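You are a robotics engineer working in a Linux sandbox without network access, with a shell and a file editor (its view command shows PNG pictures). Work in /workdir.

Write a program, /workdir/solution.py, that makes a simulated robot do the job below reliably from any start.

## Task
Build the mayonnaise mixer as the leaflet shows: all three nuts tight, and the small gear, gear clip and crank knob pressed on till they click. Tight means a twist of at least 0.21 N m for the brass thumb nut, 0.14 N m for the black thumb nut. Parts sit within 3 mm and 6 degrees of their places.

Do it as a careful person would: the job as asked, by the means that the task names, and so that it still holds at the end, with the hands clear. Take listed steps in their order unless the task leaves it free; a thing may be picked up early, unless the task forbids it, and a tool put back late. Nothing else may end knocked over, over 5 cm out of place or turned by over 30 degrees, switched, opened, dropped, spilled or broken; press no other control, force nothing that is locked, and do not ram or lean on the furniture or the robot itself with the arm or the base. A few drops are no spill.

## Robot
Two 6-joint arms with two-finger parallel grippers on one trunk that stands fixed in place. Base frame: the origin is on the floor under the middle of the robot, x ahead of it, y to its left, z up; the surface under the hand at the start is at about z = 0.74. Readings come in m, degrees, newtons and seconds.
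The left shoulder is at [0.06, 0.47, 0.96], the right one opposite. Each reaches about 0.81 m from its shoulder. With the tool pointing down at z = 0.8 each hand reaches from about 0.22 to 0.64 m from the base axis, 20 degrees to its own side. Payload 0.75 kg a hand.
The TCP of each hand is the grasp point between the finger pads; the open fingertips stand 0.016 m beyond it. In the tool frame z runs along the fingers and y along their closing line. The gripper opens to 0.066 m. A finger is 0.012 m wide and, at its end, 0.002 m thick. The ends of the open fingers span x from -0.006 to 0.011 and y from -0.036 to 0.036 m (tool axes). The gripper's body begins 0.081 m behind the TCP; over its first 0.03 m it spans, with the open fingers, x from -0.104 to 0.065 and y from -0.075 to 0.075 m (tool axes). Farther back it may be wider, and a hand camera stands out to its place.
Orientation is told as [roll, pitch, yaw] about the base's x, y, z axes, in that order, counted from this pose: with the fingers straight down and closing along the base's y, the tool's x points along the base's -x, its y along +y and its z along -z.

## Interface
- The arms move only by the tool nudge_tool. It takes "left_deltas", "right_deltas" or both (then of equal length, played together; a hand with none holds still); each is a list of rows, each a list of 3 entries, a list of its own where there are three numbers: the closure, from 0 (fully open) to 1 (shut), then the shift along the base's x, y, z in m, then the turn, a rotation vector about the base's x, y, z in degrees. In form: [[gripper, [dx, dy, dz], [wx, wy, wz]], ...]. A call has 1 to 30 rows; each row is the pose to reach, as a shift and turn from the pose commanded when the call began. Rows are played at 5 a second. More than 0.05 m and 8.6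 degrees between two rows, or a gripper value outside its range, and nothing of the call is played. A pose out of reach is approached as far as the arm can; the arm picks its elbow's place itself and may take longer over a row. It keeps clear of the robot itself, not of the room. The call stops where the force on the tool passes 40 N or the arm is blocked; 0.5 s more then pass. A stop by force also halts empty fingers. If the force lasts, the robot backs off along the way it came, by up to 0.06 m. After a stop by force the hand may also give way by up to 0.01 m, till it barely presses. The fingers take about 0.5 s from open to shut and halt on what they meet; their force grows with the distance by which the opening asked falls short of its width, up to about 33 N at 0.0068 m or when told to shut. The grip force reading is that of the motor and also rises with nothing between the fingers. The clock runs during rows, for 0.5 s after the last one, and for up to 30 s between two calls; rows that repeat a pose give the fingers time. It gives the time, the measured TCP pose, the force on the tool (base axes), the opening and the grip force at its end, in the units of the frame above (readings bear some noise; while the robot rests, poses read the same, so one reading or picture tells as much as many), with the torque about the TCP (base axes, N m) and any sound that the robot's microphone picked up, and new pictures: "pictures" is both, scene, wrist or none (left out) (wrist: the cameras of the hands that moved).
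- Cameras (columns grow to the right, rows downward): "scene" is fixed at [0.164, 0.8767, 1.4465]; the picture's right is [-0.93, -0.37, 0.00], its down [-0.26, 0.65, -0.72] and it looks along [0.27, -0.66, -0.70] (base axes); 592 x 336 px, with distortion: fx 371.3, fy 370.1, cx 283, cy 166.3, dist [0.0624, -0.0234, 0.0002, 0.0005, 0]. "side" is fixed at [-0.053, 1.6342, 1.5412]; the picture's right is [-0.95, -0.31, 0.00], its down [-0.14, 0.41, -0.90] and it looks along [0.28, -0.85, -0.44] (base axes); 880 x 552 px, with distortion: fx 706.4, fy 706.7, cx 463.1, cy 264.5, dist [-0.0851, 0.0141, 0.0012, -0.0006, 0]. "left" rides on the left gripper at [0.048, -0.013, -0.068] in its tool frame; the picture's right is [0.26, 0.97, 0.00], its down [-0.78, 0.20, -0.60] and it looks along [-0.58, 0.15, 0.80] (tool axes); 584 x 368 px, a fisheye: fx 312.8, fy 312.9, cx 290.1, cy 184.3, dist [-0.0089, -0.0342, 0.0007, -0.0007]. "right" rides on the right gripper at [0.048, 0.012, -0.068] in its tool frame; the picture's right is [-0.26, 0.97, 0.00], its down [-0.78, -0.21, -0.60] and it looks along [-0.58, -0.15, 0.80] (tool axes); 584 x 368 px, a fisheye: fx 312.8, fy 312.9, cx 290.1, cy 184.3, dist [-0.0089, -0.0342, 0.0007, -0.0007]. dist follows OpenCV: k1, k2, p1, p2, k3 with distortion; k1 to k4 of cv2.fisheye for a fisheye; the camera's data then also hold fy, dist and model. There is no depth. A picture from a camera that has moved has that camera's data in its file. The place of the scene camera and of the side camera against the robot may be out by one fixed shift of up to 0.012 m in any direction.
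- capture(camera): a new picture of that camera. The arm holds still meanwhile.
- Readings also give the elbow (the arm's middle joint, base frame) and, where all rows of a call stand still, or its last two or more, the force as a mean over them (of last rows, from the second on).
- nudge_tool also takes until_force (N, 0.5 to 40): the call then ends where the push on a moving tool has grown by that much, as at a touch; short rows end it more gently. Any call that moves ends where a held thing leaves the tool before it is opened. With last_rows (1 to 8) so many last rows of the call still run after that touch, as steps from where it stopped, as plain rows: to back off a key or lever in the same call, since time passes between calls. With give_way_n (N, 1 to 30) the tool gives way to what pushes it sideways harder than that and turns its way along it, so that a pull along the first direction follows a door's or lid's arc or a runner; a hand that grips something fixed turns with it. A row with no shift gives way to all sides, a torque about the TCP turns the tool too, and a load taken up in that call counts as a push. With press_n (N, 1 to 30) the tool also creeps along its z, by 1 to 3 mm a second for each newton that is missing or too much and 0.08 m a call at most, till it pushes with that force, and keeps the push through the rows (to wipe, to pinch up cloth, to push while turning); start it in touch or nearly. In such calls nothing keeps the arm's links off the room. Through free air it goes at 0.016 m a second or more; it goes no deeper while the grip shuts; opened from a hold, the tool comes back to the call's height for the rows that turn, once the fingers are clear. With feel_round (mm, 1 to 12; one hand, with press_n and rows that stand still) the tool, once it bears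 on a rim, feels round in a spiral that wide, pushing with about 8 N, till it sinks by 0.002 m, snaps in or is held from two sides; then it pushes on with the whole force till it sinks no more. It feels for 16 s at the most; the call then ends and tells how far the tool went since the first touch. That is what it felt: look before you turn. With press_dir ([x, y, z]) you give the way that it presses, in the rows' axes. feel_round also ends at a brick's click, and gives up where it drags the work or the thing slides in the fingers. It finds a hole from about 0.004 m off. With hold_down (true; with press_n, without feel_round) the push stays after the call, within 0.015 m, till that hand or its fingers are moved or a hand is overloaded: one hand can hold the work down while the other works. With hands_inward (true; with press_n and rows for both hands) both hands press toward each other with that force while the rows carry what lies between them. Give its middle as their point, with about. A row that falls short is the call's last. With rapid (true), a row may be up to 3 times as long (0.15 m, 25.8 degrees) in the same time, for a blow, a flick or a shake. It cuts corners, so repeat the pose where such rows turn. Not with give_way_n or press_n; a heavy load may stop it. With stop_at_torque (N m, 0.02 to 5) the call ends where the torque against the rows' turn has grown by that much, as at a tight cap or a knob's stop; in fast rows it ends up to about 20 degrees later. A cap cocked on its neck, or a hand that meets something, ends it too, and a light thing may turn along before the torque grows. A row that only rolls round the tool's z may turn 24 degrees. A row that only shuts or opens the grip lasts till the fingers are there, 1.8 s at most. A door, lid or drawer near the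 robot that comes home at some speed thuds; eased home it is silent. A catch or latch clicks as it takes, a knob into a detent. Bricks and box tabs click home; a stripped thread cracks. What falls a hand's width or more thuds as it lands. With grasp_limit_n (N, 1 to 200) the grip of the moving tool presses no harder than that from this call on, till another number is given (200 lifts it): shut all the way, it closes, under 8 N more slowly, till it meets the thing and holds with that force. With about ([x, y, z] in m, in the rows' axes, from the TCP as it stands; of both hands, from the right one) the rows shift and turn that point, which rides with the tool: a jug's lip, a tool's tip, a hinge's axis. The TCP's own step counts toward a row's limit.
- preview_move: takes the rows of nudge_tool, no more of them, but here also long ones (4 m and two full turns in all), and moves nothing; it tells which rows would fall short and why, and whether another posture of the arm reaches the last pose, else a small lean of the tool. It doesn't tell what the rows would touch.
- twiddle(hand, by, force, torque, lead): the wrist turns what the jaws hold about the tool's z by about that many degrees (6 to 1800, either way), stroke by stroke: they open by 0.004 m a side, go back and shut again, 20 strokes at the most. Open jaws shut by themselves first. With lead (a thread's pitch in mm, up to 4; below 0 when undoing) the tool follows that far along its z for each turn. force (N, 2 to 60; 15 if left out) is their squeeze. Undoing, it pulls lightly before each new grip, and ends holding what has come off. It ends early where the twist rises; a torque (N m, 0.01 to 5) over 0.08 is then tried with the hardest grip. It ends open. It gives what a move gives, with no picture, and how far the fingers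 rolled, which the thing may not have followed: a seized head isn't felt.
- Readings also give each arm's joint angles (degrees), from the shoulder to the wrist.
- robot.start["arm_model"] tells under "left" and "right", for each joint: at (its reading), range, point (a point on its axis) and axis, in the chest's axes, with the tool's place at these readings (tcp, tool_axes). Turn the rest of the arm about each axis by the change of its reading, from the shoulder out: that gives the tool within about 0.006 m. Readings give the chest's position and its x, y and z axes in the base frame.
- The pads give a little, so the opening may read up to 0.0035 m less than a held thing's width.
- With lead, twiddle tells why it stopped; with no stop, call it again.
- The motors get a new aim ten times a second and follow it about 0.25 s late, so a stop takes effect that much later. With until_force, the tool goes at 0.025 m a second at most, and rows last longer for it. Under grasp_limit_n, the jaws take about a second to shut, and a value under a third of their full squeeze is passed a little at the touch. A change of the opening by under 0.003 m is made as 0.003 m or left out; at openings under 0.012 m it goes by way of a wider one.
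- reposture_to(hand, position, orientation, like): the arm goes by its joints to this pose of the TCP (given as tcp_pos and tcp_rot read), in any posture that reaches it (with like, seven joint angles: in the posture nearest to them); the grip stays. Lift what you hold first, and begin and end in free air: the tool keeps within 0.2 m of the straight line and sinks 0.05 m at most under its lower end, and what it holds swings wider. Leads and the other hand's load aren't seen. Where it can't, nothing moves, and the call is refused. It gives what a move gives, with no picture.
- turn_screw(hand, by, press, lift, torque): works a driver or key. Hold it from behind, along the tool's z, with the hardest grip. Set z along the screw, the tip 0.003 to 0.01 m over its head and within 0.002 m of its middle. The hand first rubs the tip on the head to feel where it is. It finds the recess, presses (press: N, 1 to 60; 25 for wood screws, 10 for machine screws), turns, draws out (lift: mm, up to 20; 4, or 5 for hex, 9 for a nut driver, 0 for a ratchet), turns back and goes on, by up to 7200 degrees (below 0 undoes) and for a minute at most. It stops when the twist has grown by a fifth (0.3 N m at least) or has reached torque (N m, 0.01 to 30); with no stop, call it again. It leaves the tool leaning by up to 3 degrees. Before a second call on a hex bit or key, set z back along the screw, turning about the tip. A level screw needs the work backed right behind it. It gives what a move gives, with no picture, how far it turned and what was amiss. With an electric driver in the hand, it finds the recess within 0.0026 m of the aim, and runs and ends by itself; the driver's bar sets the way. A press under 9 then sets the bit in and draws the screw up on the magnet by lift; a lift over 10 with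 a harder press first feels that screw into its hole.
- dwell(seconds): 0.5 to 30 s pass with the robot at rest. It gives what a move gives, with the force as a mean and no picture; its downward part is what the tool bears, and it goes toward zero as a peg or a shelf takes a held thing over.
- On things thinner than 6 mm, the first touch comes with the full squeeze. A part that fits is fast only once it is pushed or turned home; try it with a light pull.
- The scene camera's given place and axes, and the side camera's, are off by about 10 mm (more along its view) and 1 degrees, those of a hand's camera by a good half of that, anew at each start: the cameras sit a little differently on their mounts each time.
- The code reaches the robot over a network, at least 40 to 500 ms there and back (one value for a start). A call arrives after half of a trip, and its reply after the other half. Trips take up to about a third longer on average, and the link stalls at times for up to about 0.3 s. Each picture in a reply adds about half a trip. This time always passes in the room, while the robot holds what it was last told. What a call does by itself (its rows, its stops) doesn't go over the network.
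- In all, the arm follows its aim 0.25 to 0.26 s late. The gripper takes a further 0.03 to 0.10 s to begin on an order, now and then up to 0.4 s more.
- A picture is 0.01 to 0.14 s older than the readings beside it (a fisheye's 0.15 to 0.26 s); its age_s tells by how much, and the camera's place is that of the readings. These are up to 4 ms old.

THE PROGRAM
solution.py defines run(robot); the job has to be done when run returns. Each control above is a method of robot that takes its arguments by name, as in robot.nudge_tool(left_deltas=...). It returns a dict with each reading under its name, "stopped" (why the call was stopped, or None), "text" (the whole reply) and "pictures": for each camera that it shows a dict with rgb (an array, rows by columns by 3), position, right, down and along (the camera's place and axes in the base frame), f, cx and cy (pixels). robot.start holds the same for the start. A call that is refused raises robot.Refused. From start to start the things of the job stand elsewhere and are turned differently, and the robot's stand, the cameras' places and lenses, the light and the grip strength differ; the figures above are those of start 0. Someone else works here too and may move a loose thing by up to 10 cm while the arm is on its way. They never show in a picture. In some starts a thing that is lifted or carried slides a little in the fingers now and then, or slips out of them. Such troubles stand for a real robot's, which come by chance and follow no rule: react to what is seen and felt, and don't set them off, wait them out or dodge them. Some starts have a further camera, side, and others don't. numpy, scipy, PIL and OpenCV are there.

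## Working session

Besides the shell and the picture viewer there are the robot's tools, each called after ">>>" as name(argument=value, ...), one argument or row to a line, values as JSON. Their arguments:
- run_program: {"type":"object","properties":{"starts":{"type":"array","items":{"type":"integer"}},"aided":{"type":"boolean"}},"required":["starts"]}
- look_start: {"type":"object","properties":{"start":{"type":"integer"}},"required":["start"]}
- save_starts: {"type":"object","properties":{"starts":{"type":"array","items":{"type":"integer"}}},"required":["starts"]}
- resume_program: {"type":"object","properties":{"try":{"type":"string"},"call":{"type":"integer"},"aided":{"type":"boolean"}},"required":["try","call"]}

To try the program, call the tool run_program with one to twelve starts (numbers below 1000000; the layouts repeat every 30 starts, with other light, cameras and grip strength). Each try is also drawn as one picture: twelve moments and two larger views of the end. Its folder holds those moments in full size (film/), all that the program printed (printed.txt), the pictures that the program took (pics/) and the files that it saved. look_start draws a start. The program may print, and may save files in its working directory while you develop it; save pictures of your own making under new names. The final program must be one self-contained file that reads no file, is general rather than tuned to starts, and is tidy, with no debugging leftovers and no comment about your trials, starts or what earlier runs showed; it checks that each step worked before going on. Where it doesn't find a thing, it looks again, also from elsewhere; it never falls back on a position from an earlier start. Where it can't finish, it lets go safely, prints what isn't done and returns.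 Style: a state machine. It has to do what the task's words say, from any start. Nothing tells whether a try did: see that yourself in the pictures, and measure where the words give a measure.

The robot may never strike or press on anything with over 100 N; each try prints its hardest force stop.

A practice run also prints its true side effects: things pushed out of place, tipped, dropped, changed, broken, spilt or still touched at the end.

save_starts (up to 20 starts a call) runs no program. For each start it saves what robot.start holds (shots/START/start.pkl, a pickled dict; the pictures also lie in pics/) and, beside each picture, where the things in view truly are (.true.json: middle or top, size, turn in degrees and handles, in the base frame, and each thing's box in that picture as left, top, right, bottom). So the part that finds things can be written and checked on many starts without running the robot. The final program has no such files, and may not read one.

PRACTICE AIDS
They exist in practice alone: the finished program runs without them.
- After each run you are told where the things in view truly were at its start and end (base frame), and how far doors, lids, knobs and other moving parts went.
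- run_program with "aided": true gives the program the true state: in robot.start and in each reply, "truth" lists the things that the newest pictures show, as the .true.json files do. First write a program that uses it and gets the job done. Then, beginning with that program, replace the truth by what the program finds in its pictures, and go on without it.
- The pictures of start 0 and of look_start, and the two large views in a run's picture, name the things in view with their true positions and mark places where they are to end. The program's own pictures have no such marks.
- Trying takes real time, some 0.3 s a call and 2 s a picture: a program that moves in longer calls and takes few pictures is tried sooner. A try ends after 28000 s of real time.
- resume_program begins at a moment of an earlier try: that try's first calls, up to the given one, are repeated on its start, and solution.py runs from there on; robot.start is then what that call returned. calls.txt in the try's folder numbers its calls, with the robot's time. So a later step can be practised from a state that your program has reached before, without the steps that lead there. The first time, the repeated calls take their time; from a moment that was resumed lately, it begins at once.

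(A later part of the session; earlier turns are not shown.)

```bash
cd /workdir; export OMP_NUM_THREADS=1 OPENBLAS_NUM_THREADS=1; (time python3 dev/see_test.py last a runs/035_* runs/031_*) 2>&1 | grep real;  (time timeout 500 python3 dev/see_test.py spot a runs/035_*) 2>&1 | grep real; python3 dev/see_sum.py last a | cut -c1-120; ls v/see | grep -c spot_a; cat dev/held_test.py | head -40
```

```text
real	0m15.811s
real	4m5.558s
== a 557 cpu 16
   jar            right  24  min/10/50: [0.48 0.53 0.58] | wrong  0, >.33:  0
   beater         right  33  min/10/50: [0.26 0.51 0.56] | wrong  2, >.33:  0
   collar         right  28  min/10/50: [0.75 0.83 0.88] | wrong  0, >.33:  0
   deck           right  24  min/10/50: [0.78 0.81 0.84] | wrong  0, >.33:  0
   brass nut      right  70  min/10/50: [0.43 0.54 0.63] | wrong  3, >.33:  0
   small gear     right  39  min/10/50: [0.54 0.57 0.71] | wrong  6, >.33:  1
   middle gear    right  30  min/10/50: [0.64 0.74 0.81] | wrong  0, >.33:  0
   clip           right  31  min/10/50: [0.32 0.51 0.66] | wrong  3, >.33:  1
   large gear     right  27  min/10/50: [0.53 0.57 0.69] | wrong  4, >.33:  3
   black nut      right  35  min/10/50: [0.28 0.54 0.64] | wrong 24, >.33:  6
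   knob           right  39  min/10/50: [0.31 0.51 0.58] | wrong  4, >.33:  4
   oil dripper    right  22  min/10/50: [0.33 0.75 0.81] | wrong  4, >.33:  4
   lemon dripper  right  28  min/10/50: [0.46 0.6  0.73] | wrong  5, >.33:  5
   needle         right  57  min/10/50: [0.26 0.38 0.6 ] | wrong 15, >.33: 14
145 590 knob R0.31 v 2 true [-125   65   29] 0 got [-125   64   26] 1
149 611 oil dripper R0.33 v 2 true [ 60 296  26] 0 got [ 61 294  24] 5
164 718 needle R0.35 v 2 true [-115  256    6] 83 got [-113  258    7] 84
300 80 beater R0.26 v 1 true [-184   59   16] 103 got [-183   58   21] 104
301 407 black nut w0.69 v 1 true [-137 -409    1] 58 got [-111 -405   12] 103
301 483 knob R0.36 v 2 true [-102  117   10] 84 got [-102  118   10] 85
302 330 clip R0.32 v 2 true [-124   50    8] 90 got [-123   50    6] 90
304 446 black nut R0.28 v 1 true [-117   82   14] 90 got [-117   82   13] 89
304 672 oil dripper w0.85 v 2 true [-40 392  26] 0 got [-32 392  26] 1
304 692 lemon dripper w0.56 v 2 true [-127  421   14] 0 got [-121  414   14] 1
304 709 lemon dripper w0.78 v 2 true [-197  449    2] 90 got [-191  444    1] 90
304 730 needle w0.46 v 2 true [-168  267    6] 83 got [-157  260    6] 84
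304 793 needle w0.71 v 2 true [-157  382    6] 83 got [-149  375    4] 83
304 809 needle w0.56 v 2 true [-142   43    6] 83 got [-123   37    7] 80
304 825 needle w0.51 v 2 true [-131 -320    6] 83 got [ -98 -325    6] 83
307 523 small gear w0.75 v 1 true [ -3   8 130] 4 got [ 182 -215    4] 94
307 612 large gear w0.77 v 2 true [-111 -167   11] 0 got [ -96 -191   11] 0
307 626 large gear w0.69 v 2 true [-135 -140   11] 0 got [-119 -165   10] 0
307 651 black nut w0.67 v 2 true [-124  -15    7] 0 got [-107  -40    7] 1
307 724 knob w0.51 v 2 true [-125  101   10] 85 got [-106   76   10] 85
307 743 knob w0.71 v 2 true [-127  -64   10] 84 got [-111  -88   12] 84
307 779 oil dripper w0.71 v 2 true [-57 439  14] 0 got [-35 414  12] 1
307 800 lemon dripper w0.72 v 2 true [-114  297   26] 0 got [-93 273  24] 1
307 815 lemon dripper w0.42 v 2 true [-77 220  14] 90 got [-58 196  12] 89
307 840 needle w0.65 v 2 true [-190  427    1] 68 got [-168  403   -1] 69
307 855 needle w0.35 v 2 true [-68 328   6] 83 got [-47 303   6] 83
307 869 needle w0.68 v 2 true [ 28 362   6] 83 got [ 50 335   3] 83
307 903 needle w0.45 v 2 true [-87 235   6] 83 got [-67 211   5] 80
307 918 needle w0.63 v 2 true [ -5 333   6] 83 got [ 15 307   3] 84
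307 967 needle w0.75 v 2 true [186 377  -6] 83 got [208 349 -10] 83
309 453 clip R0.33 v 2 true [-105  101    7] 0 got [-105  100    7] 0
314 456 clip w0.37 v 2 true [-27 -22 125] 0 got [-141  289    8] 170
314 917 needle R0.26 v 1 true [-114  255    6] 83 got [-112  256    7] 83
318 596 large gear w0.60 v 2 true [-133 -178   11] 0 got [-113 -190   12] 0
318 620 black nut w0.67 v 2 true [-149   11    7] 0 got [-123   -1    8] 0
318 669 black nut w0.65 v 2 true [-111  -60    7] 180 got [-88 -72   7] 179
318 692 black nut w0.69 v 1 true [-122 -308    7] 0 got [-204 -167    1] 102
318 733 black nut w0.73 v 2 true [-122 -308    7] 0 got [-107 -320    7] 0
318 754 knob w0.62 v 2 true [-151   76   29] 0 got [-123   64   29] 2
318 774 knob w0.67 v 2 true [-126   19   10] 84 got [-102    8   12] 82
318 815 oil dripper w0.77 v 2 true [-192  261   26] 0 got [-159  250   26] 1
318 831 oil dripper w0.72 v 2 true [-135  219   14] 90 got [-105  207   13] 89
318 853 lemon dripper w0.69 v 2 true [-117  402   26] 0 got [-81 389  24] 1
318 874 needle w0.71 v 2 true [-174  419    1] 68 got [-137  407   -1] 68
318 924 needle w0.58 v 2 true [-169   88    6] 83 got [-141   77    6] 84
318 944 needle w0.63 v 2 true [-139  349    6] 83 got [-104  337    4] 84
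318 962 needle w0.58 v 2 true [-38 289   6] 83 got [ -6 274   4] 84
12
exec(open('/workdir/dev/lib.py').read())
VERBOSE=False
D=pickle.load(open('/workdir/held.pkl','rb'))
class H: pass
def replay(r,held=None):
    v=getview(r['run'],r['d']); h=H(); h.view=lambda:v; part=PARTS[r['name']]; h.load=part.shape,r['held'] if held is None else held; h.mount=r['d']['mount']; h.tool=r['tool']; h.opening=r['d']['opening']; h.closure=1
    try: measure_load(h,part,Grip(**r['grip']))
    except (Trouble,AttributeError): pass
    return h.load[1]
def err(r,held):
    part=PARTS[r['name']]; T=r['tool']@held; c=(part.shape.skin.min(0)+part.shape.skin.max(0))/2
    return inv(r['tool'])[:3,:3]@(apply(T,c)-r['centre']), angle(T[:3,2],Z)-r['tilt']
if __name__=='__main__':
    names=sys.argv[1:] or [n for n in PARTS]
    for name in names:
        rows=[]; last=None
        for r in D:
            if r['name']!=name or (r['pulled'] and 'TILT' not in os.environ): continue
            prior=r['held'] if r['first'] or last is None or last[0]!=r['run'] else last[1]
            got=replay(r,prior); last=r['run'],got
            (p0,t0),(p1,t1)=err(r,prior),err(r,got); rows.append(np.r_[p0,t0,p1,t1,r['first']])
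            if norm(p1)>4.5 or abs(t1)>5: print('  ',r['run'],r['d']['n'],r['first'],'lean',r['grip']['lean'],r['grip']['touch'],'prior',p0.round(1),round(t0,1),'fit',p1.round(1),round(t1,1),'true tilt',r['tilt'])
        if rows:
            R=np.array(rows); F=R[R[:,8]==1]; print(name,len(R),'first prior rms',np.sqrt((F[:,:4]**2).mean(0)).round(1),'first fit',np.sqrt((F[:,4:8]**2).mean(0)).round(1),'all fit mean',R[:,4:8].mean(0).round(1),'sd',R[:,4:8].std(0).round(1))
```

```bash
cd /workdir; ls; wc -l src/*; ls runs | tail -30
```

```text
dev
held.pkl
old
pics
runs
shots
solution.py
src
start0
v
   113 src/10_geometry.py
   324 src/20_vision.py
    81 src/30_shapes.py
   186 src/35_parts.py
   229 src/40_arm.py
   173 src/50_planning.py
    96 src/60_calibration.py
   294 src/65_finding.py
   187 src/70_handling.py
   795 src/80_assembly.py
  2478 total
032_start195
032_start196
032_start197
032_start198
032_start199
032_start200
034_start300
034_start301
034_start302
034_start303
034_start304
034_start305
034_start306
034_start307
034_start309
034_start314
034_start318
034_start322
035_start300
035_start301
035_start302
035_start303
035_start304
035_start305
035_start306
035_start307
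035_start309
035_start314
035_start318
035_start322
```

```bash
cd /workdir; cat src/20_vision.py; cat src/65_finding.py
```

```text
# ----------------------------------------------------------------------------
# Pictures, shapes, and fitting a shape's edges to a picture.
# ----------------------------------------------------------------------------
class View:
    """A picture with its lens and the camera's pose."""

    def __init__(self, picture):
        self.rgb = picture['rgb']
        self.height, self.width = self.rgb.shape[:2]
        self.focal = np.array([picture['f'], picture.get('fy', picture['f'])])
        self.centre = np.array([picture['cx'], picture['cy']])
        self.dist = np.array(picture.get('dist', np.zeros(5)), float)
        self.fisheye = picture.get('model') == 'fisheye'
        axes = np.column_stack([picture['right'], picture['down'], picture['along']])
        self.pose = pose(np.array(picture['position']) * 1000, Rotation.from_matrix(axes).as_matrix())
        self.smooth = cv2.GaussianBlur(self.rgb.astype(np.float32), (0, 0), 0.6)
        self.hand = None
        self.blockers = []
        self.cast = np.zeros(2)    # the tint that white has in it
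        self.maps = None

    def reduced(self, factor):
        """The same view with fewer pixels."""
        view = copy(self)
        view.smooth = cv2.resize(self.smooth, None, fx=factor, fy=factor, interpolation=cv2.INTER_AREA)
        view.height, view.width = view.smooth.shape[:2]
        view.focal, view.centre, view.maps = self.focal * factor, (self.centre + 0.5) * factor - 0.5, None
        return view

    def project(self, points):
        p = apply(inv(self.pose), points)
        k = self.dist
        if self.fisheye:
            r = np.hypot(p[..., 0], p[..., 1]) + 1e-9
            t = np.minimum(np.arctan2(r, p[..., 2]), 1.3)
            s = t * t
            flat = p[..., :2] * (t * (1 + s * (k[0] + s * (k[1] + s * (k[2] + s * k[3])))) / r)[..., None]
        else:
            flat = p[..., :2] / np.maximum(p[..., 2:], 1.0)
            s = np.minimum((flat ** 2).sum(-1, keepdims=True), 1.5)
            flat = flat * (1 + s * (k[0] + s * k[1]))
        return flat * self.focal + self.centre

    def rays(self, pixels):
        flat = (np.asarray(pixels, float) - self.centre) / self.focal
        r = np.linalg.norm(flat, axis=-1, keepdims=True) + 1e-9
        k = self.dist if self.fisheye else [self.dist[0], self.dist[1], 0, 0]
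        t = r
        for _ in range(12):
            s = np.minimum(t * t, 1.7)
            t = r / (1 + s * (k[0] + s * (k[1] + s * (k[2] + s * k[3]))))
        t = t if self.fisheye else np.arctan(t)
        return np.concatenate([flat / r * np.sin(t), np.cos(t)], -1) @ self.pose[:3, :3].T

    def at_height(self, pixels, z):
        rays = self.rays(pixels)
        return self.pose[:3, 3] + rays * ((z - self.pose[2, 3]) / np.minimum(rays[..., 2:], -1e-3))

    def inside(self, pixels, margin=3):
        ok = ((pixels >= margin) & (pixels < np.array([self.width, self.height]) - 1 - margin)).all(-1)
        if self.fisheye:
            ok &= np.linalg.norm((pixels - self.centre) / self.focal, axis=-1) < 0.98
        return ok

    def sample(self, pixels, image=None):
        flat = np.asarray(pixels, np.float32).reshape(-1, pixels.shape[-2], 2)
        image = self.smooth if image is None else image
        got = cv2.remap(image, flat[..., 0], flat[..., 1], cv2.INTER_LINEAR, borderMode=cv2.BORDER_REPLICATE)
        return got.reshape(pixels.shape[:-1] + image.shape[2:])


class Shape:
    """Points on a thing's edges, and the solids that hide them. An edge with a radius is seen by its outline."""

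    def __init__(self, spacing=1.5):
        self.spacing = spacing
        self.edges = np.zeros((0, 8))    # point, tangent, radius of the rounding, weight
        self.tubes = []
        self.hulls = []
        self.skin = np.zeros((0, 3))    # points on the outside of the solids

    def curve(self, points, tangents, radius=0.0, weight=1.0):
        ones = np.ones(len(points))
        for side in ((1, -1) if np.any(radius) else (1,)):
            rows = np.column_stack([points, unit(tangents) * ones[:, None], side * radius * ones, weight * ones])
            self.edges = np.vstack([self.edges, rows])
        return self

    def line(self, a, b, radius=0.0, weight=1.0, end_radius=None):
        a, b = np.array(a, float), np.array(b, float)
        count = max(2, int(norm(b - a) / self.spacing + 0.43))
        share = (np.arange(count) + 0.5) / count
        if end_radius is not None:
            radius = radius + share * (end_radius - radius)
        return self.curve(a + share[:, None] * (b - a), b - a, radius, weight)

    def outline(self, corners, z, radius=0.0, weight=1.0):
        for a, b in zip(corners, corners[1:] + corners[:1]):
            self.line((*a, z), (*b, z), radius, weight)
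        return self

    def circle(self, r, z, at=(0, 0), radius=0.0, weight=1.0):
        a = np.linspace(0, 2 * np.pi, max(16, int(2 * np.pi * r / self.spacing)), endpoint=False)
        points = np.column_stack([at[0] + r * np.cos(a), at[1] + r * np.sin(a), z + 0 * a])
        return self.curve(points, np.column_stack([-np.sin(a), np.cos(a), 0 * a]), radius, weight)

    def tube(self, r, z0, z1, at=(0, 0), bore=0.0, opaque=True):
        self.tubes.append((at[0], at[1], z0, z1, r, bore, opaque))
        a, z = grid(np.linspace(0, 2 * np.pi, 8 if r < 10 else 16, endpoint=False), np.linspace(z0, z1, 2 + int((z1 - z0) / 30)))
        self.skin = np.vstack([self.skin, np.column_stack([at[0] + r * np.cos(a), at[1] + r * np.sin(a), z])])
        return self

    def rod(self, r, z0, z1, at=(0, 0), bore=0.0, weight=1.0):
        return self.line((*at, z0), (*at, z1), r, weight).tube(r, z0, z1, at, bore)

    def teeth(self, count, root, tip, height, foot=2.1, point=0.45):
        """A gear's teeth, the first of them along x."""
        for T in spin(2, np.arange(count) * 360 / count):
            for side in (1, -1):
                self.line(*apply(T, [(root, side * foot, height), (tip, side * point, height)]))
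            self.line(*apply(T, [(tip, 0, 0), (tip, 0, height - 2)]), weight=0.3)
        return self.tube(tip - 1.5, 0, height).tube(tip, 0, height, opaque=False)

    def hull(self, corners):
        self.hulls.append(np.unique(ConvexHull(corners).equations.round(6), axis=0))
        self.skin = np.vstack([self.skin, corners])
        return self

    def box(self, x0, x1, y0, y1, z0, z1):
        return self.hull([(x, y, z) for x in (x0, x1) for y in (y0, y1) for z in (z0, z1)])

    def add(self, other, T=np.eye(4)):
        """Takes in another shape that stands upright at that pose."""
        R = T[:3, :3]
        self.edges = np.vstack([self.edges, np.column_stack([apply(T, other.edges[:, :3]), other.edges[:, 3:6] @ R.T, other.edges[:, 6:]])])
        self.skin = np.vstack([self.skin, apply(T, other.skin)])
        for x, y, z0, z1, *rest in other.tubes:
            foot = apply(T, (x, y, z0))
            self.tubes.append((*foot, foot[2] + z1 - z0, *rest))
        self.hulls += [planes @ inv(T) for planes in other.hulls]
        return self

    def contour(self, eye):
        """The edge points as seen from the eye, all in the shape's own frame."""
        points, tangents, radius = self.edges[:, :3], self.edges[:, 3:6], self.edges[:, 6:7]
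        to_eye = eye - points
        to_eye -= (to_eye * tangents).sum(1, keepdims=True) * tangents
        share = np.minimum(np.abs(radius) / (np.linalg.norm(to_eye, axis=1, keepdims=True) + 1e-9), 0.999)
        to_eye = unit(to_eye)
        return points + np.abs(radius) * share * to_eye + radius * np.sqrt(1 - share ** 2) * np.cross(tangents, to_eye)

    def hides(self, points, eye, skin=0.25):
        """Which points are hidden from the eye. The solids are taken smaller by the skin."""
        way = eye - points
        way = np.where(np.abs(way) < 1e-9, 1e-9, way)
        hidden = np.zeros(len(points), bool)
        for x, y, z0, z1, r, bore, _ in (tube for tube in self.tubes if tube[6]):
            p, w = points[:, :2] - (x, y), way[:, :2]
            a, b = (w * w).sum(1), (p * w).sum(1)
            root = np.sqrt(np.maximum(b * b - a * ((p * p).sum(1) - (r - skin) ** 2), 0))
            low, high = (z0 + skin - points[:, 2]) / way[:, 2], (z1 - skin - points[:, 2]) / way[:, 2]
            enter = np.maximum(np.maximum((-b - root) / a, np.minimum(low, high)), 0)
            leave = np.minimum(np.minimum((-b + root) / a, np.maximum(low, high)), 1)
            out = np.maximum(*(np.linalg.norm(p + t[:, None] * w, axis=1) for t in (enter, leave)))
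            hidden |= (enter < leave) & (out > (bore + skin if bore else -1))
        for planes in self.hulls:
            rate = way @ planes[:, :3].T
            t = -(points @ planes[:, :3].T + planes[:, 3] + skin) / np.where(np.abs(rate) < 1e-9, 1e-9, rate)
            hidden |= np.where(rate < 0, t, 0).max(1, initial=0) < np.where(rate >= 0, t, 1).min(1, initial=1)
        return hidden

    def distance(self, points, opaque=False):
        """How far the points are from the solids; below zero inside."""
        least = np.full(points.shape[:-1], np.inf)
        for x, y, z0, z1, r, bore, _ in (tube for tube in self.tubes if tube[6] or not opaque):
            out = np.hypot(points[..., 0] - x, points[..., 1] - y)
            aside = np.maximum(out - r, bore - out) if bore else out - r
            along = np.maximum(z0 - points[..., 2], points[..., 2] - z1)
            least = np.minimum(least, np.where((aside > 0) & (along > 0), np.hypot(aside, along), np.maximum(aside, along)))
        for planes in self.hulls:
            least = np.minimum(least, (points @ planes[:, :3].T + planes[:, 3]).max(-1))
        return least


def hidden_in(view, points, others=()):
    """Which points are hidden by the fingers or by other (shape, pose) pairs."""
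    eye = view.pose[:3, 3]
    hidden = np.zeros(len(points), bool)
    for shape, T in [(shape, view.pose @ T) for shape, T in view.blockers] + list(others):
        back = inv(T)
        hidden |= shape.hides(apply(back, points), apply(back, eye), skin=-0.8)
    return hidden


def in_the_way(views, shape, T, others):
    """Those of the other (shape, pose) pairs that may hide some of the shape."""
    def ball(shape, T):
        return apply(T, (shape.skin.min(0) + shape.skin.max(0)) / 2), norm(np.ptp(shape.skin, axis=0)) / 2
    middle, size = ball(shape, T)
    lines = np.concatenate([np.linspace(middle, view.pose[:3, 3], 20) for view in views])
    return [other for other in others if np.linalg.norm(lines - ball(*other)[0], axis=1).min() < ball(*other)[1] + size + 10]


def seen_edges(view, shape, T, others=()):
    """The shape's visible edge points: their numbers, places in its frame, pixels and normals in the picture."""
    eye = apply(inv(T), view.pose[:3, 3])
    points = shape.contour(eye)
    pixels = view.project(apply(T, points))
    along = view.project(apply(T, points + 0.2 * shape.edges[:, 3:6])) - pixels
    ok = view.inside(pixels) & (np.linalg.norm(along, axis=1) * np.linalg.norm(points - eye, axis=1) > 12)
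    ok[ok] = ~shape.hides(points[ok], eye)
    ok[ok] = ~hidden_in(view, apply(T, points[ok]), others)
    return np.flatnonzero(ok), points[ok], pixels[ok], unit(along[ok])[:, ::-1] * (1, -1)


def edges_across(view, pixels, normals, reach):
    """Along each normal: the offsets in pixels at which the picture has an edge, and how clear each is (0 to 1)."""
    steps = np.arange(-reach - 1, reach + 1.01, 0.5)
    line = pixels[:, None] + steps[None, :, None] * normals[:, None]
    aside = 1.2 * normals[:, None, ::-1] * (1, -1)
    left, middle, right = (view.sample(line + side * aside) for side in (-1, 0, 1))
    profile = (left + middle + right) / 3
    slope = np.linalg.norm(profile[:, 2:] - profile[:, :-2], axis=2)
    skew = np.linalg.norm(right - left, axis=2)[:, 2:-2] / 2.4
    before, here, after = slope[:, :-2], slope[:, 1:-1], slope[:, 2:]
    peak = (here >= before) & (here > after)
    offsets = steps[2:-2] + 0.25 * (before - after) / np.where(peak, before - 2 * here + after, -1e9)
    strength = np.maximum(here - 1.5 * skew - 1.5, 0) * peak
    return offsets, strength / (strength + 10)


@dataclass
class Fit:
    pose: np.ndarray
    score: float       # the share of the expected edges that the picture has
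    count: int
    spread: np.ndarray    # covariance of shift and turn, in the shape's axes


def nudged(T, step, pivot):
    return T @ shift(*step[:3]) @ turn(step[3:], pivot)


def fit_shape(views, shape, guess, doubt, reach=6.0, others=(), start=None, pivot=(0, 0, 0), axes=np.eye(3)):
    """Moves the shape so that its edges lie on those of the pictures. Doubt: how far the guess may be off along
    and about the given axes of its own; reach: how far, in pixels, the start may be off. Where there are several pictures,
    each may slide a little, as its camera's place isn't known exactly."""
    T = guess if start is None else start
    others = in_the_way(views, shape, T, others)
    pivot = np.asarray(pivot, float)
    slack = [(len(views) > 1) * 0.7 * view.focal[0] / norm(view.pose[:3, 3] - T[:3, 3]) for view in views]
    prior = np.diag(1 / np.square(np.r_[doubt, np.repeat(slack, 2)] + 1e-3))
    prior[:6, :6] = np.kron(np.eye(2), axes) @ prior[:6, :6] @ np.kron(np.eye(2), axes.T)
    slides = np.zeros((len(views), 2))
    result = Fit(T, 0.0, 0, np.linalg.inv(prior)[:6, :6])
    for width in sorted({reach, *(w for w in (8.0, 4.0, 2.5, 2.0) if w < reach)}, reverse=True):
        rows = []
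        for k, view in enumerate(views):
            index, points, pixels, normals = seen_edges(view, shape, T, others)
            if len(index) >= 8:
                rate = ((view.project(apply(T, points + 0.01 * np.eye(3)[:, None])) - pixels) * normals).sum(2).T / 0.01
                slopes = np.column_stack([rate, np.radians(np.cross(points - pivot, rate)), np.kron(np.eye(len(views))[k], normals)])
                rows.append((*edges_across(view, pixels + slides[k], normals, np.ceil(width + 1)), slopes,
                             shape.edges[index, 7] * min(1.0, 150 / len(index))))
        if not rows:
            return result
        offsets, clear, slopes, weights = (np.concatenate(column) for column in zip(*rows))
        off = inv(guess) @ T
        so_far = np.r_[apply(off, pivot) - pivot, turn_of(off), slides.ravel()]
        step = np.zeros(len(prior))
        for sigma in np.geomspace(width / 2, max(width / 4.5, 0.45), 5):
            miss = offsets - (slopes @ step)[:, None]
            likely = clear * np.exp(-0.5 * (miss / sigma) ** 2)
            total = likely.sum(1)
            trust = weights / (total + 0.25) / sigma ** 2
            normal = (slopes * (trust * total)[:, None]).T @ slopes + prior
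            step += np.linalg.solve(normal, slopes.T @ (trust * (likely * miss).sum(1)) - prior @ (so_far + step))
        T, slides = nudged(T, step[:6], pivot), slides + step[6:].reshape(-1, 2)
        found = (np.minimum(1.6 * clear, 1) * np.exp(-0.5 * ((offsets - (slopes @ step)[:, None]) / 0.8) ** 2)).max(1)
< truncated lines 280-342 >
...at.shape[:-1]) < 0


def ground_at(at, others=(), margin=0.0):
    """The height of the surface under a point."""
    return np.select([off_tray(at) > -margin, ~on_base(at, others), at[..., 2] < POST_TOP], [TABLE_TOP, 0.0, BASE_TOP], DECK_TOP)


def grounds(part, at, others):
    """The heights of the surfaces that the part may rest on about there. The deck has blocks under it."""
    return set(ground_at(at + 20 * np.array([X, Y, -X, -Y]), others)) | ({BLOCK_TOP} if part.name == 'deck' else set())


def above_ground(part, T, others):
    """How far the part is above what is under it. On the mixer it may rest at any height."""
    skin = apply(T, part.shape.skin)
    if on_base(skin, others).any() and skin[:, 2].min() > BASE_TOP - 3:
        return 0.0
    height = (skin[:, 2] - ground_at(skin, margin=3.0)).min()
    return min(height, height - BLOCK_TOP * (part.name == 'deck'), key=abs)


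def rested(part, T, others):
    """The pose set right where it is all but upright, or all but on its ground."""
    if angle(T[:3, 2], Z) < 4:
        T = swing(T[:3, 2], Z, apply(T, part.middle)) @ T
    height = above_ground(part, T, others)
    return shift(z=-height) @ T if -5 < height < 2 else T


def tint_of(colours, cast):
    logs = np.log(colours + 6.0)
    return logs[..., ::2] - logs[..., 1:2] - cast


def likeness(tints, tint):
    """From 0 to 1. A colour may be paler or deeper than told, but its hue has to fit. Grey may be bluish."""
    off, depth = tints - tint, norm(tint)
    if tint == GREY:
        off = off - 0.7 * np.minimum(off @ unit(TRAY_TINT), 0)[..., None] * unit(TRAY_TINT)
    along = off @ unit(tint)
    return np.exp(-0.5 * ((along / (0.055 + 0.3 * depth)) ** 2 + ((off ** 2).sum(-1) - along ** 2) / (0.055 + 0.07 * depth) ** 2))


def in_sight(view, points, others=()):
    ok = view.inside(view.project(points))
    ok[ok] = ~hidden_in(view, points[ok], others)
    return ok


def stands_out(colours, white):
    """From 0 to 1: how much darker the colours are than the white round them."""
    return 1 - np.exp(-(np.maximum(np.log((white[..., 1] + 6) / (colours[..., 1] + 6)), 0) / 0.55) ** 2)


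def colour_cast(views):
    """The tint that the white table has in these pictures."""
    spots = np.column_stack(grid(np.arange(-200, 160, 10), np.arange(-560, 560, 10), [TABLE_TOP]))
    spots = spots[off_tray(spots) > 15]
    colours = np.concatenate([view.sample(view.project(spots)[None])[0][in_sight(view, spots)] for view in views])
    return np.median(tint_of(colours, 0), 0)


class Chart:
    """What several pictures show at each spot at some height over the surfaces that are under a level."""
    STEP = 2.5

    def __init__(self, views, low, high, others, level=0.0, height=9.0):
        self.views, self.raised = views, height > 20
        self.spots = np.stack(np.meshgrid(*(np.arange(a, b, self.STEP) for a, b in zip(low, high)), [level], indexing='ij'), -1)[:, :, 0]
        self.spots[..., 2] = ground_at(self.spots, others) + height
        self.layers = []
        for view in views:
            way = view.pose[:3, 3] - self.spots
            weight = (250 * way[..., 2] / (way ** 2).sum(-1)) ** 4
            seen = np.linalg.norm(way[..., :2], axis=-1) < 1.1 * way[..., 2]
            seen[seen] = in_sight(view, self.spots[seen], base_among(others))
            small = view.reduced(0.5)
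            around = cv2.morphologyEx(small.smooth, cv2.MORPH_CLOSE, cv2.getStructuringElement(cv2.MORPH_ELLIPSE, (17, 17)))
            here, around = (small.sample(small.project(self.spots), image)[seen] for image in (small.smooth, around))
            on_tray = off_tray(self.spots - way * self.spots[..., 2:] / way[..., 2:])[seen] < -3
            self.layers.append((seen, weight[seen], tint_of(here, view.cast), np.maximum(stands_out(here, around), on_tray)))

    def share(self, tint):
        """For each spot, the share of the pictures that have that tint there. The bare table doesn't count as grey."""
        total, weights = np.zeros(self.spots.shape[:2]), np.full(self.spots.shape[:2], 0.03)
        for seen, weight, tints, not_table in self.layers:
            total[seen] += weight * likeness(tints, tint) * (not_table if tint == GREY else 1)
            weights[seen] += weight
        return total / weights

    def free(self, others, margin=4):
        """The spots that none of the (shape, pose) pairs covers."""
        spots = self.spots.reshape(-1, 3)
        return np.all([distances(spots + up * Z, others, margin + 1) > margin for up in (-5, 7)], 0).reshape(self.spots.shape[:2])

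    def blobs(self, part, count, others):
        """The spots that look most like the part's top. Shadows are grey too, so a grey spot has to stand out
        on all sides."""
        inner, outer = (np.linalg.norm((points - part.middle)[:, :2], axis=1) for points in (part.core, part.shape.skin))
        inner, outer = inner.min() - 3, outer.max()
        steps = np.arange(-int(outer / self.STEP) - 5, int(outer / self.STEP) + 6) * self.STEP
        offsets = np.stack(np.meshgrid(steps, steps), -1)
        out = np.abs(np.linalg.norm(offsets, axis=-1) - (inner + outer) / 2) - (outer - inner) / 2
        sectors = [(out > 4) & (out < 12) & (np.abs(wrap(heading(offsets) - way)) < 25) for way in range(0, 360, 30)]
        share = self.share(part.tint) * self.free(others)
        on, *beside = (cv2.filter2D(share, -1, area / area.sum()) for area in [out < 0] + sectors)
        heat = on - 0.8 * (np.max(beside, 0) if part.tint == GREY else np.mean(beside, 0))
        peaks = (heat == cv2.dilate(heat, np.ones((len(steps) * 2 // 3,) * 2))) & (heat > max(0.01, 0.15 * heat.max()))
        return self.spots[peaks][np.argsort(-heat[peaks])[:count]]

    def outlines(self, part, count, others):
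        """The spots where the outline of a part without a colour of its own matches best."""
        spots = self.spots[12::24, 12::24][self.free(others)[12::24, 12::24]]
        matches = [max(search_near(self.views, part, at, 32, others, (0,)), key=lambda match: match[0]) for at in spots]
        return [apply(T, part.middle) for _, T in sorted(matches, key=lambda match: -match[0])[:count]]

    def cloth(self, others):
        """The heap of cloth as a list of (shape, pose) pairs, empty if there is none."""
        cloth = (self.share(CLOTH_TINT) > 0.3) & self.free(others, 12)
        count, labels, stats, _ = cv2.connectedComponentsWithStats(cv2.morphologyEx(cloth.astype(np.uint8), cv2.MORPH_CLOSE, np.ones((5, 5))))
        if count < 2 or stats[1:, 4].max() * self.STEP ** 2 < 5000:
            return []
        spots = self.spots[labels == 1 + stats[1:, 4].argmax()]
        rim = spots[(spots @ spin(2, np.arange(0, 360, 20))[:, :3, 0].T).argmax(0)] - spots.mean(0)
        return upright(Shape().hull(spots.mean(0) + np.vstack([0.95 * rim - 9 * Z, 0.85 * rim + 15 * Z, 0.5 * rim + 55 * Z])))


def attitudes(part, tilts, period):
    """The turns that the part may rest in, so close together that its outline moves by a few millimetres. On its
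    side it lies on two teeth or wires."""
    phases = np.arange(0, period, min(period / 3, 5)) if period else np.zeros(1)
    return [spin(2, way) @ spin(1, tilt) @ spin(2, roll) for tilt in tilts
            for way in np.linspace(0, 360, max(1, int(np.sin(np.radians(tilt)) * part.size * 0.6)), endpoint=False)
            for roll in ([period / 2] if 45 < tilt < 135 else phases - way)]


def best_views(views, at, size, others, count=2):
    """The pictures that show most of what is round a spot, and from nearest."""
    points = at + size * np.column_stack(grid(*[(-0.5, 0, 0.5)] * 2, (0, 0.3)))
    worth = [in_sight(view, points, others).mean() ** 2 / norm(view.pose[:3, 3] - at) ** 2 for view in views]
    return [views[k] for k in np.argsort(worth)[::-1][:count]]


def rough_poses(views, part, at, radius, turns, others):
    """For each turn of a part that rests near a spot: how well its outline matches at best, and its pose then."""
    grain = 3.0 if part.size > 200 else 0.85
    coarse = [view.reduced(min(1.0, norm(view.pose[:3, 3] - at) / view.focal[0] / grain)) for view in views]
    levels, others = grounds(part, at, others), in_the_way(views, part.shape, pose(at), others)
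    steps = np.linspace(-radius, radius, 2 * int(radius / grain / 1.2) + 1)
    spots = np.column_stack([*grid(at[0] + steps, at[1] + steps), np.zeros(len(steps) ** 2)])
    level = np.mean([apply(R, part.shape.edges[:, :3])[:, 2].mean() - apply(R, part.shape.skin)[:, 2].min() for R in turns[::5]])
    matches = []
    for ground in levels:
        spots[:, 2] = ground + level
        slides = [view.project(spots) - view.project(spots[len(spots) // 2]) for view in coarse]
        reaches = [int(np.abs(slide).max()) + 1 for slide in slides]
        cells = [tuple(np.round(slide + reach).astype(int).T[::-1]) for slide, reach in zip(slides, reaches)]
        for R in turns:
            lying = R @ pose(-part.middle)
            lying = shift(z=-level - apply(lying, part.shape.skin)[:, 2].min()) @ lying
            total, weight = np.zeros(len(spots)), 0.1
            for view, reach, cell in zip(coarse, reaches, cells):
                match, share = match_map(view, part.shape, pose(spots[len(spots) // 2]) @ lying, reach, others)
                total, weight = total + share * match[cell], weight + share
            matches.append((total.max() / weight, pose(spots[total.argmax()]) @ lying))
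    return matches


def refit(views, part, guess, others, off=2.0, tilt=3.0, reach=6.0):
    doubt = [off, off, off, tilt, tilt, tilt if part.period else 0.1]
    return fit_shape(views, part.shape, guess, doubt, reach, others, pivot=part.middle)


def colour_fits(views, part, T, others):
    """How much of the part at that pose has the part's colour. On the white table a dark part has to stand out."""
    points, middle, fits = apply(T, part.core), apply(T, part.middle), []
    for view in views:
        colours, around = (view.sample(view.project(p)[None])[0] for p in (points, middle + 22 * spin(2, np.arange(0, 360, 20))[:, :3, 0]))
        like = likeness(tint_of(colours, view.cast), part.tint)
        if part.name in DARK_PARTS and off_tray(middle) > 5:
            like *= stands_out(colours, np.percentile(around, 70, axis=0))
        fits += list(like[in_sight(view, points, others)])
    return float(np.mean(fits)) if fits else 0.0


def turned_to_pin(views, gear, T, others):
    """The large gear's fit, turned by whole teeth so that its pin is where the pictures show it: it has edges,
    and its top is not red."""
    around = in_the_way(views, gear.shape, T, others) + [(Shape().tube(11.8, 10, 22).tube(4, 22, 32), T)]

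    def evidence(T):
        top, total = apply(T, np.column_stack(grid(CRANK_PIN[0] + np.array([-1.5, 0, 1.5]), (-1.5, 0, 1.5), [22]))), 0.0
        for view in views:
            fit = fit_shape([view], PIN, T, [0.4] * 3 + [0.1] * 3, 2, around)
            red = np.clip(tint_of(view.sample(view.project(top)[None])[0], view.cast)[:, 0] - 0.2, 0, 0.5) * in_sight(view, top, around)
            total += (fit.score - 0.25) * fit.count / 90 - red.mean()
        return total
    poses = T @ spin(2, np.arange(0, 360, 11.25))
    return refit(views, gear, poses[np.argmax([evidence(pose) + 0.25 * (k == 0) for k, pose in enumerate(poses)])], others)


def grounded(views, part, fit, others):
    """A fit that has strayed from its ground counts less. It is also tried held to the ground, as pictures from
    straight above hardly tell the height."""
    fits, height = [fit], above_ground(part, fit.pose, others)
    if abs(height) > 3:
        T = shift(z=-height) @ fit.pose
        fits.append(fit_shape(views, part.shape, T, [3, 3, 0.1, 3, 3, 3], 6, others, pivot=part.middle, axes=T[:3, :3].T))
    for fit in fits:
        fit.score *= np.exp(-(max(abs(above_ground(part, fit.pose, others)) - 3, 0) / 10) ** 2)
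    return max(fits, key=lambda fit: fit.score)


def best_fit(views, part, matches, others, count=5):
    """Fits the best of the rough poses. Its score is then that of edges and colour together."""
    fits = []
    for _, T in sorted(matches, key=lambda match: -match[0])[:count]:
        near = best_views(views, apply(T, part.middle), 0.6 * part.size, others)
        fit = refit(near, part, T, others, 3.0, 7.0, 14.0 if part.size > 200 else 8.0)
        if part.name == 'large gear':
            fit = turned_to_pin(near, part, fit.pose, others)
        fit = grounded(near, part, fit, others)
        if part.tint:
            fit.score *= min(1.0, colour_fits(near, part, fit.pose, others) / 0.4)
        fits.append(fit)
    return max(fits, key=lambda fit: fit.score)


def search_near(views, part, at, radius, others, tilts):
    turns = attitudes(part, tilts, 11.25 if part.name == 'large gear' else part.period)
    return rough_poses(best_views(views, at, 0.6 * part.size, others), part, at, radius, turns, others)


def search_chart(chart, part, count, others, tilts):
    """The part's likely fits in the chart, best first. The search ends once so many of them are beyond doubt."""
    fits = []
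    if chart.raised:
        if part.name != 'needle':
            return fits
        tilts = (0,)
    things = [pair for pair in others if pair[0] not in STANDS]
    spots = list(chart.blobs(part, 8, things) if part.tint else chart.outlines(part, 5, things))
    if part.name == 'beater' and max(tilts) > 45:
        spots += list(chart.blobs(PARTS['clip'], 8, things))    # its hub looks much like the clip
    for at in spots:
        matches = search_near(chart.views, part, at, min(8 + 0.2 * part.size, 45), others, tilts)
        if part.size > 140:
            matches = search_near(chart.views, part, apply(max(matches, key=lambda match: match[0])[1], part.middle), 10, others, tilts)
        fits = apart(fits + [best_fit(chart.views, part, matches, others)], part)
        if part.tint != GREY and sum(fit.score > 0.45 for fit in fits) >= count:
            break
    return fits


def apart(fits, part):
    """The fits from best to worst, without those that overlap a better one."""
    kept = []
    for fit in sorted(fits, key=lambda fit: -fit.score):
        if not overlaps(part, fit.pose, [(part.shape, other.pose) for other in kept]):
            kept.append(fit)
    return kept


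def overlaps(part, T, others):
    return (distances(apply(T, part.core), others, 1.0) < -0.5).mean() > 0.15


def find_leaflet(views):
    """The leaflet's pose, or None if it isn't behind the tray."""
    spots = np.column_stack(grid((195, 245, 295), np.arange(-300, 40, 50), [30]))
    matches = [match for at in spots for match in rough_poses(best_views(views, at, 100, ()), LEAFLET, at, 28, spin(2, np.arange(-20, 21, 4)), ())]
    fit = best_fit(views, LEAFLET, matches, ())
    note('leaflet', fit.score, fit.pose[:3, 3], heading(fit.pose[:3, 0]))
    return fit.pose if fit.score > 0.3 else None
```

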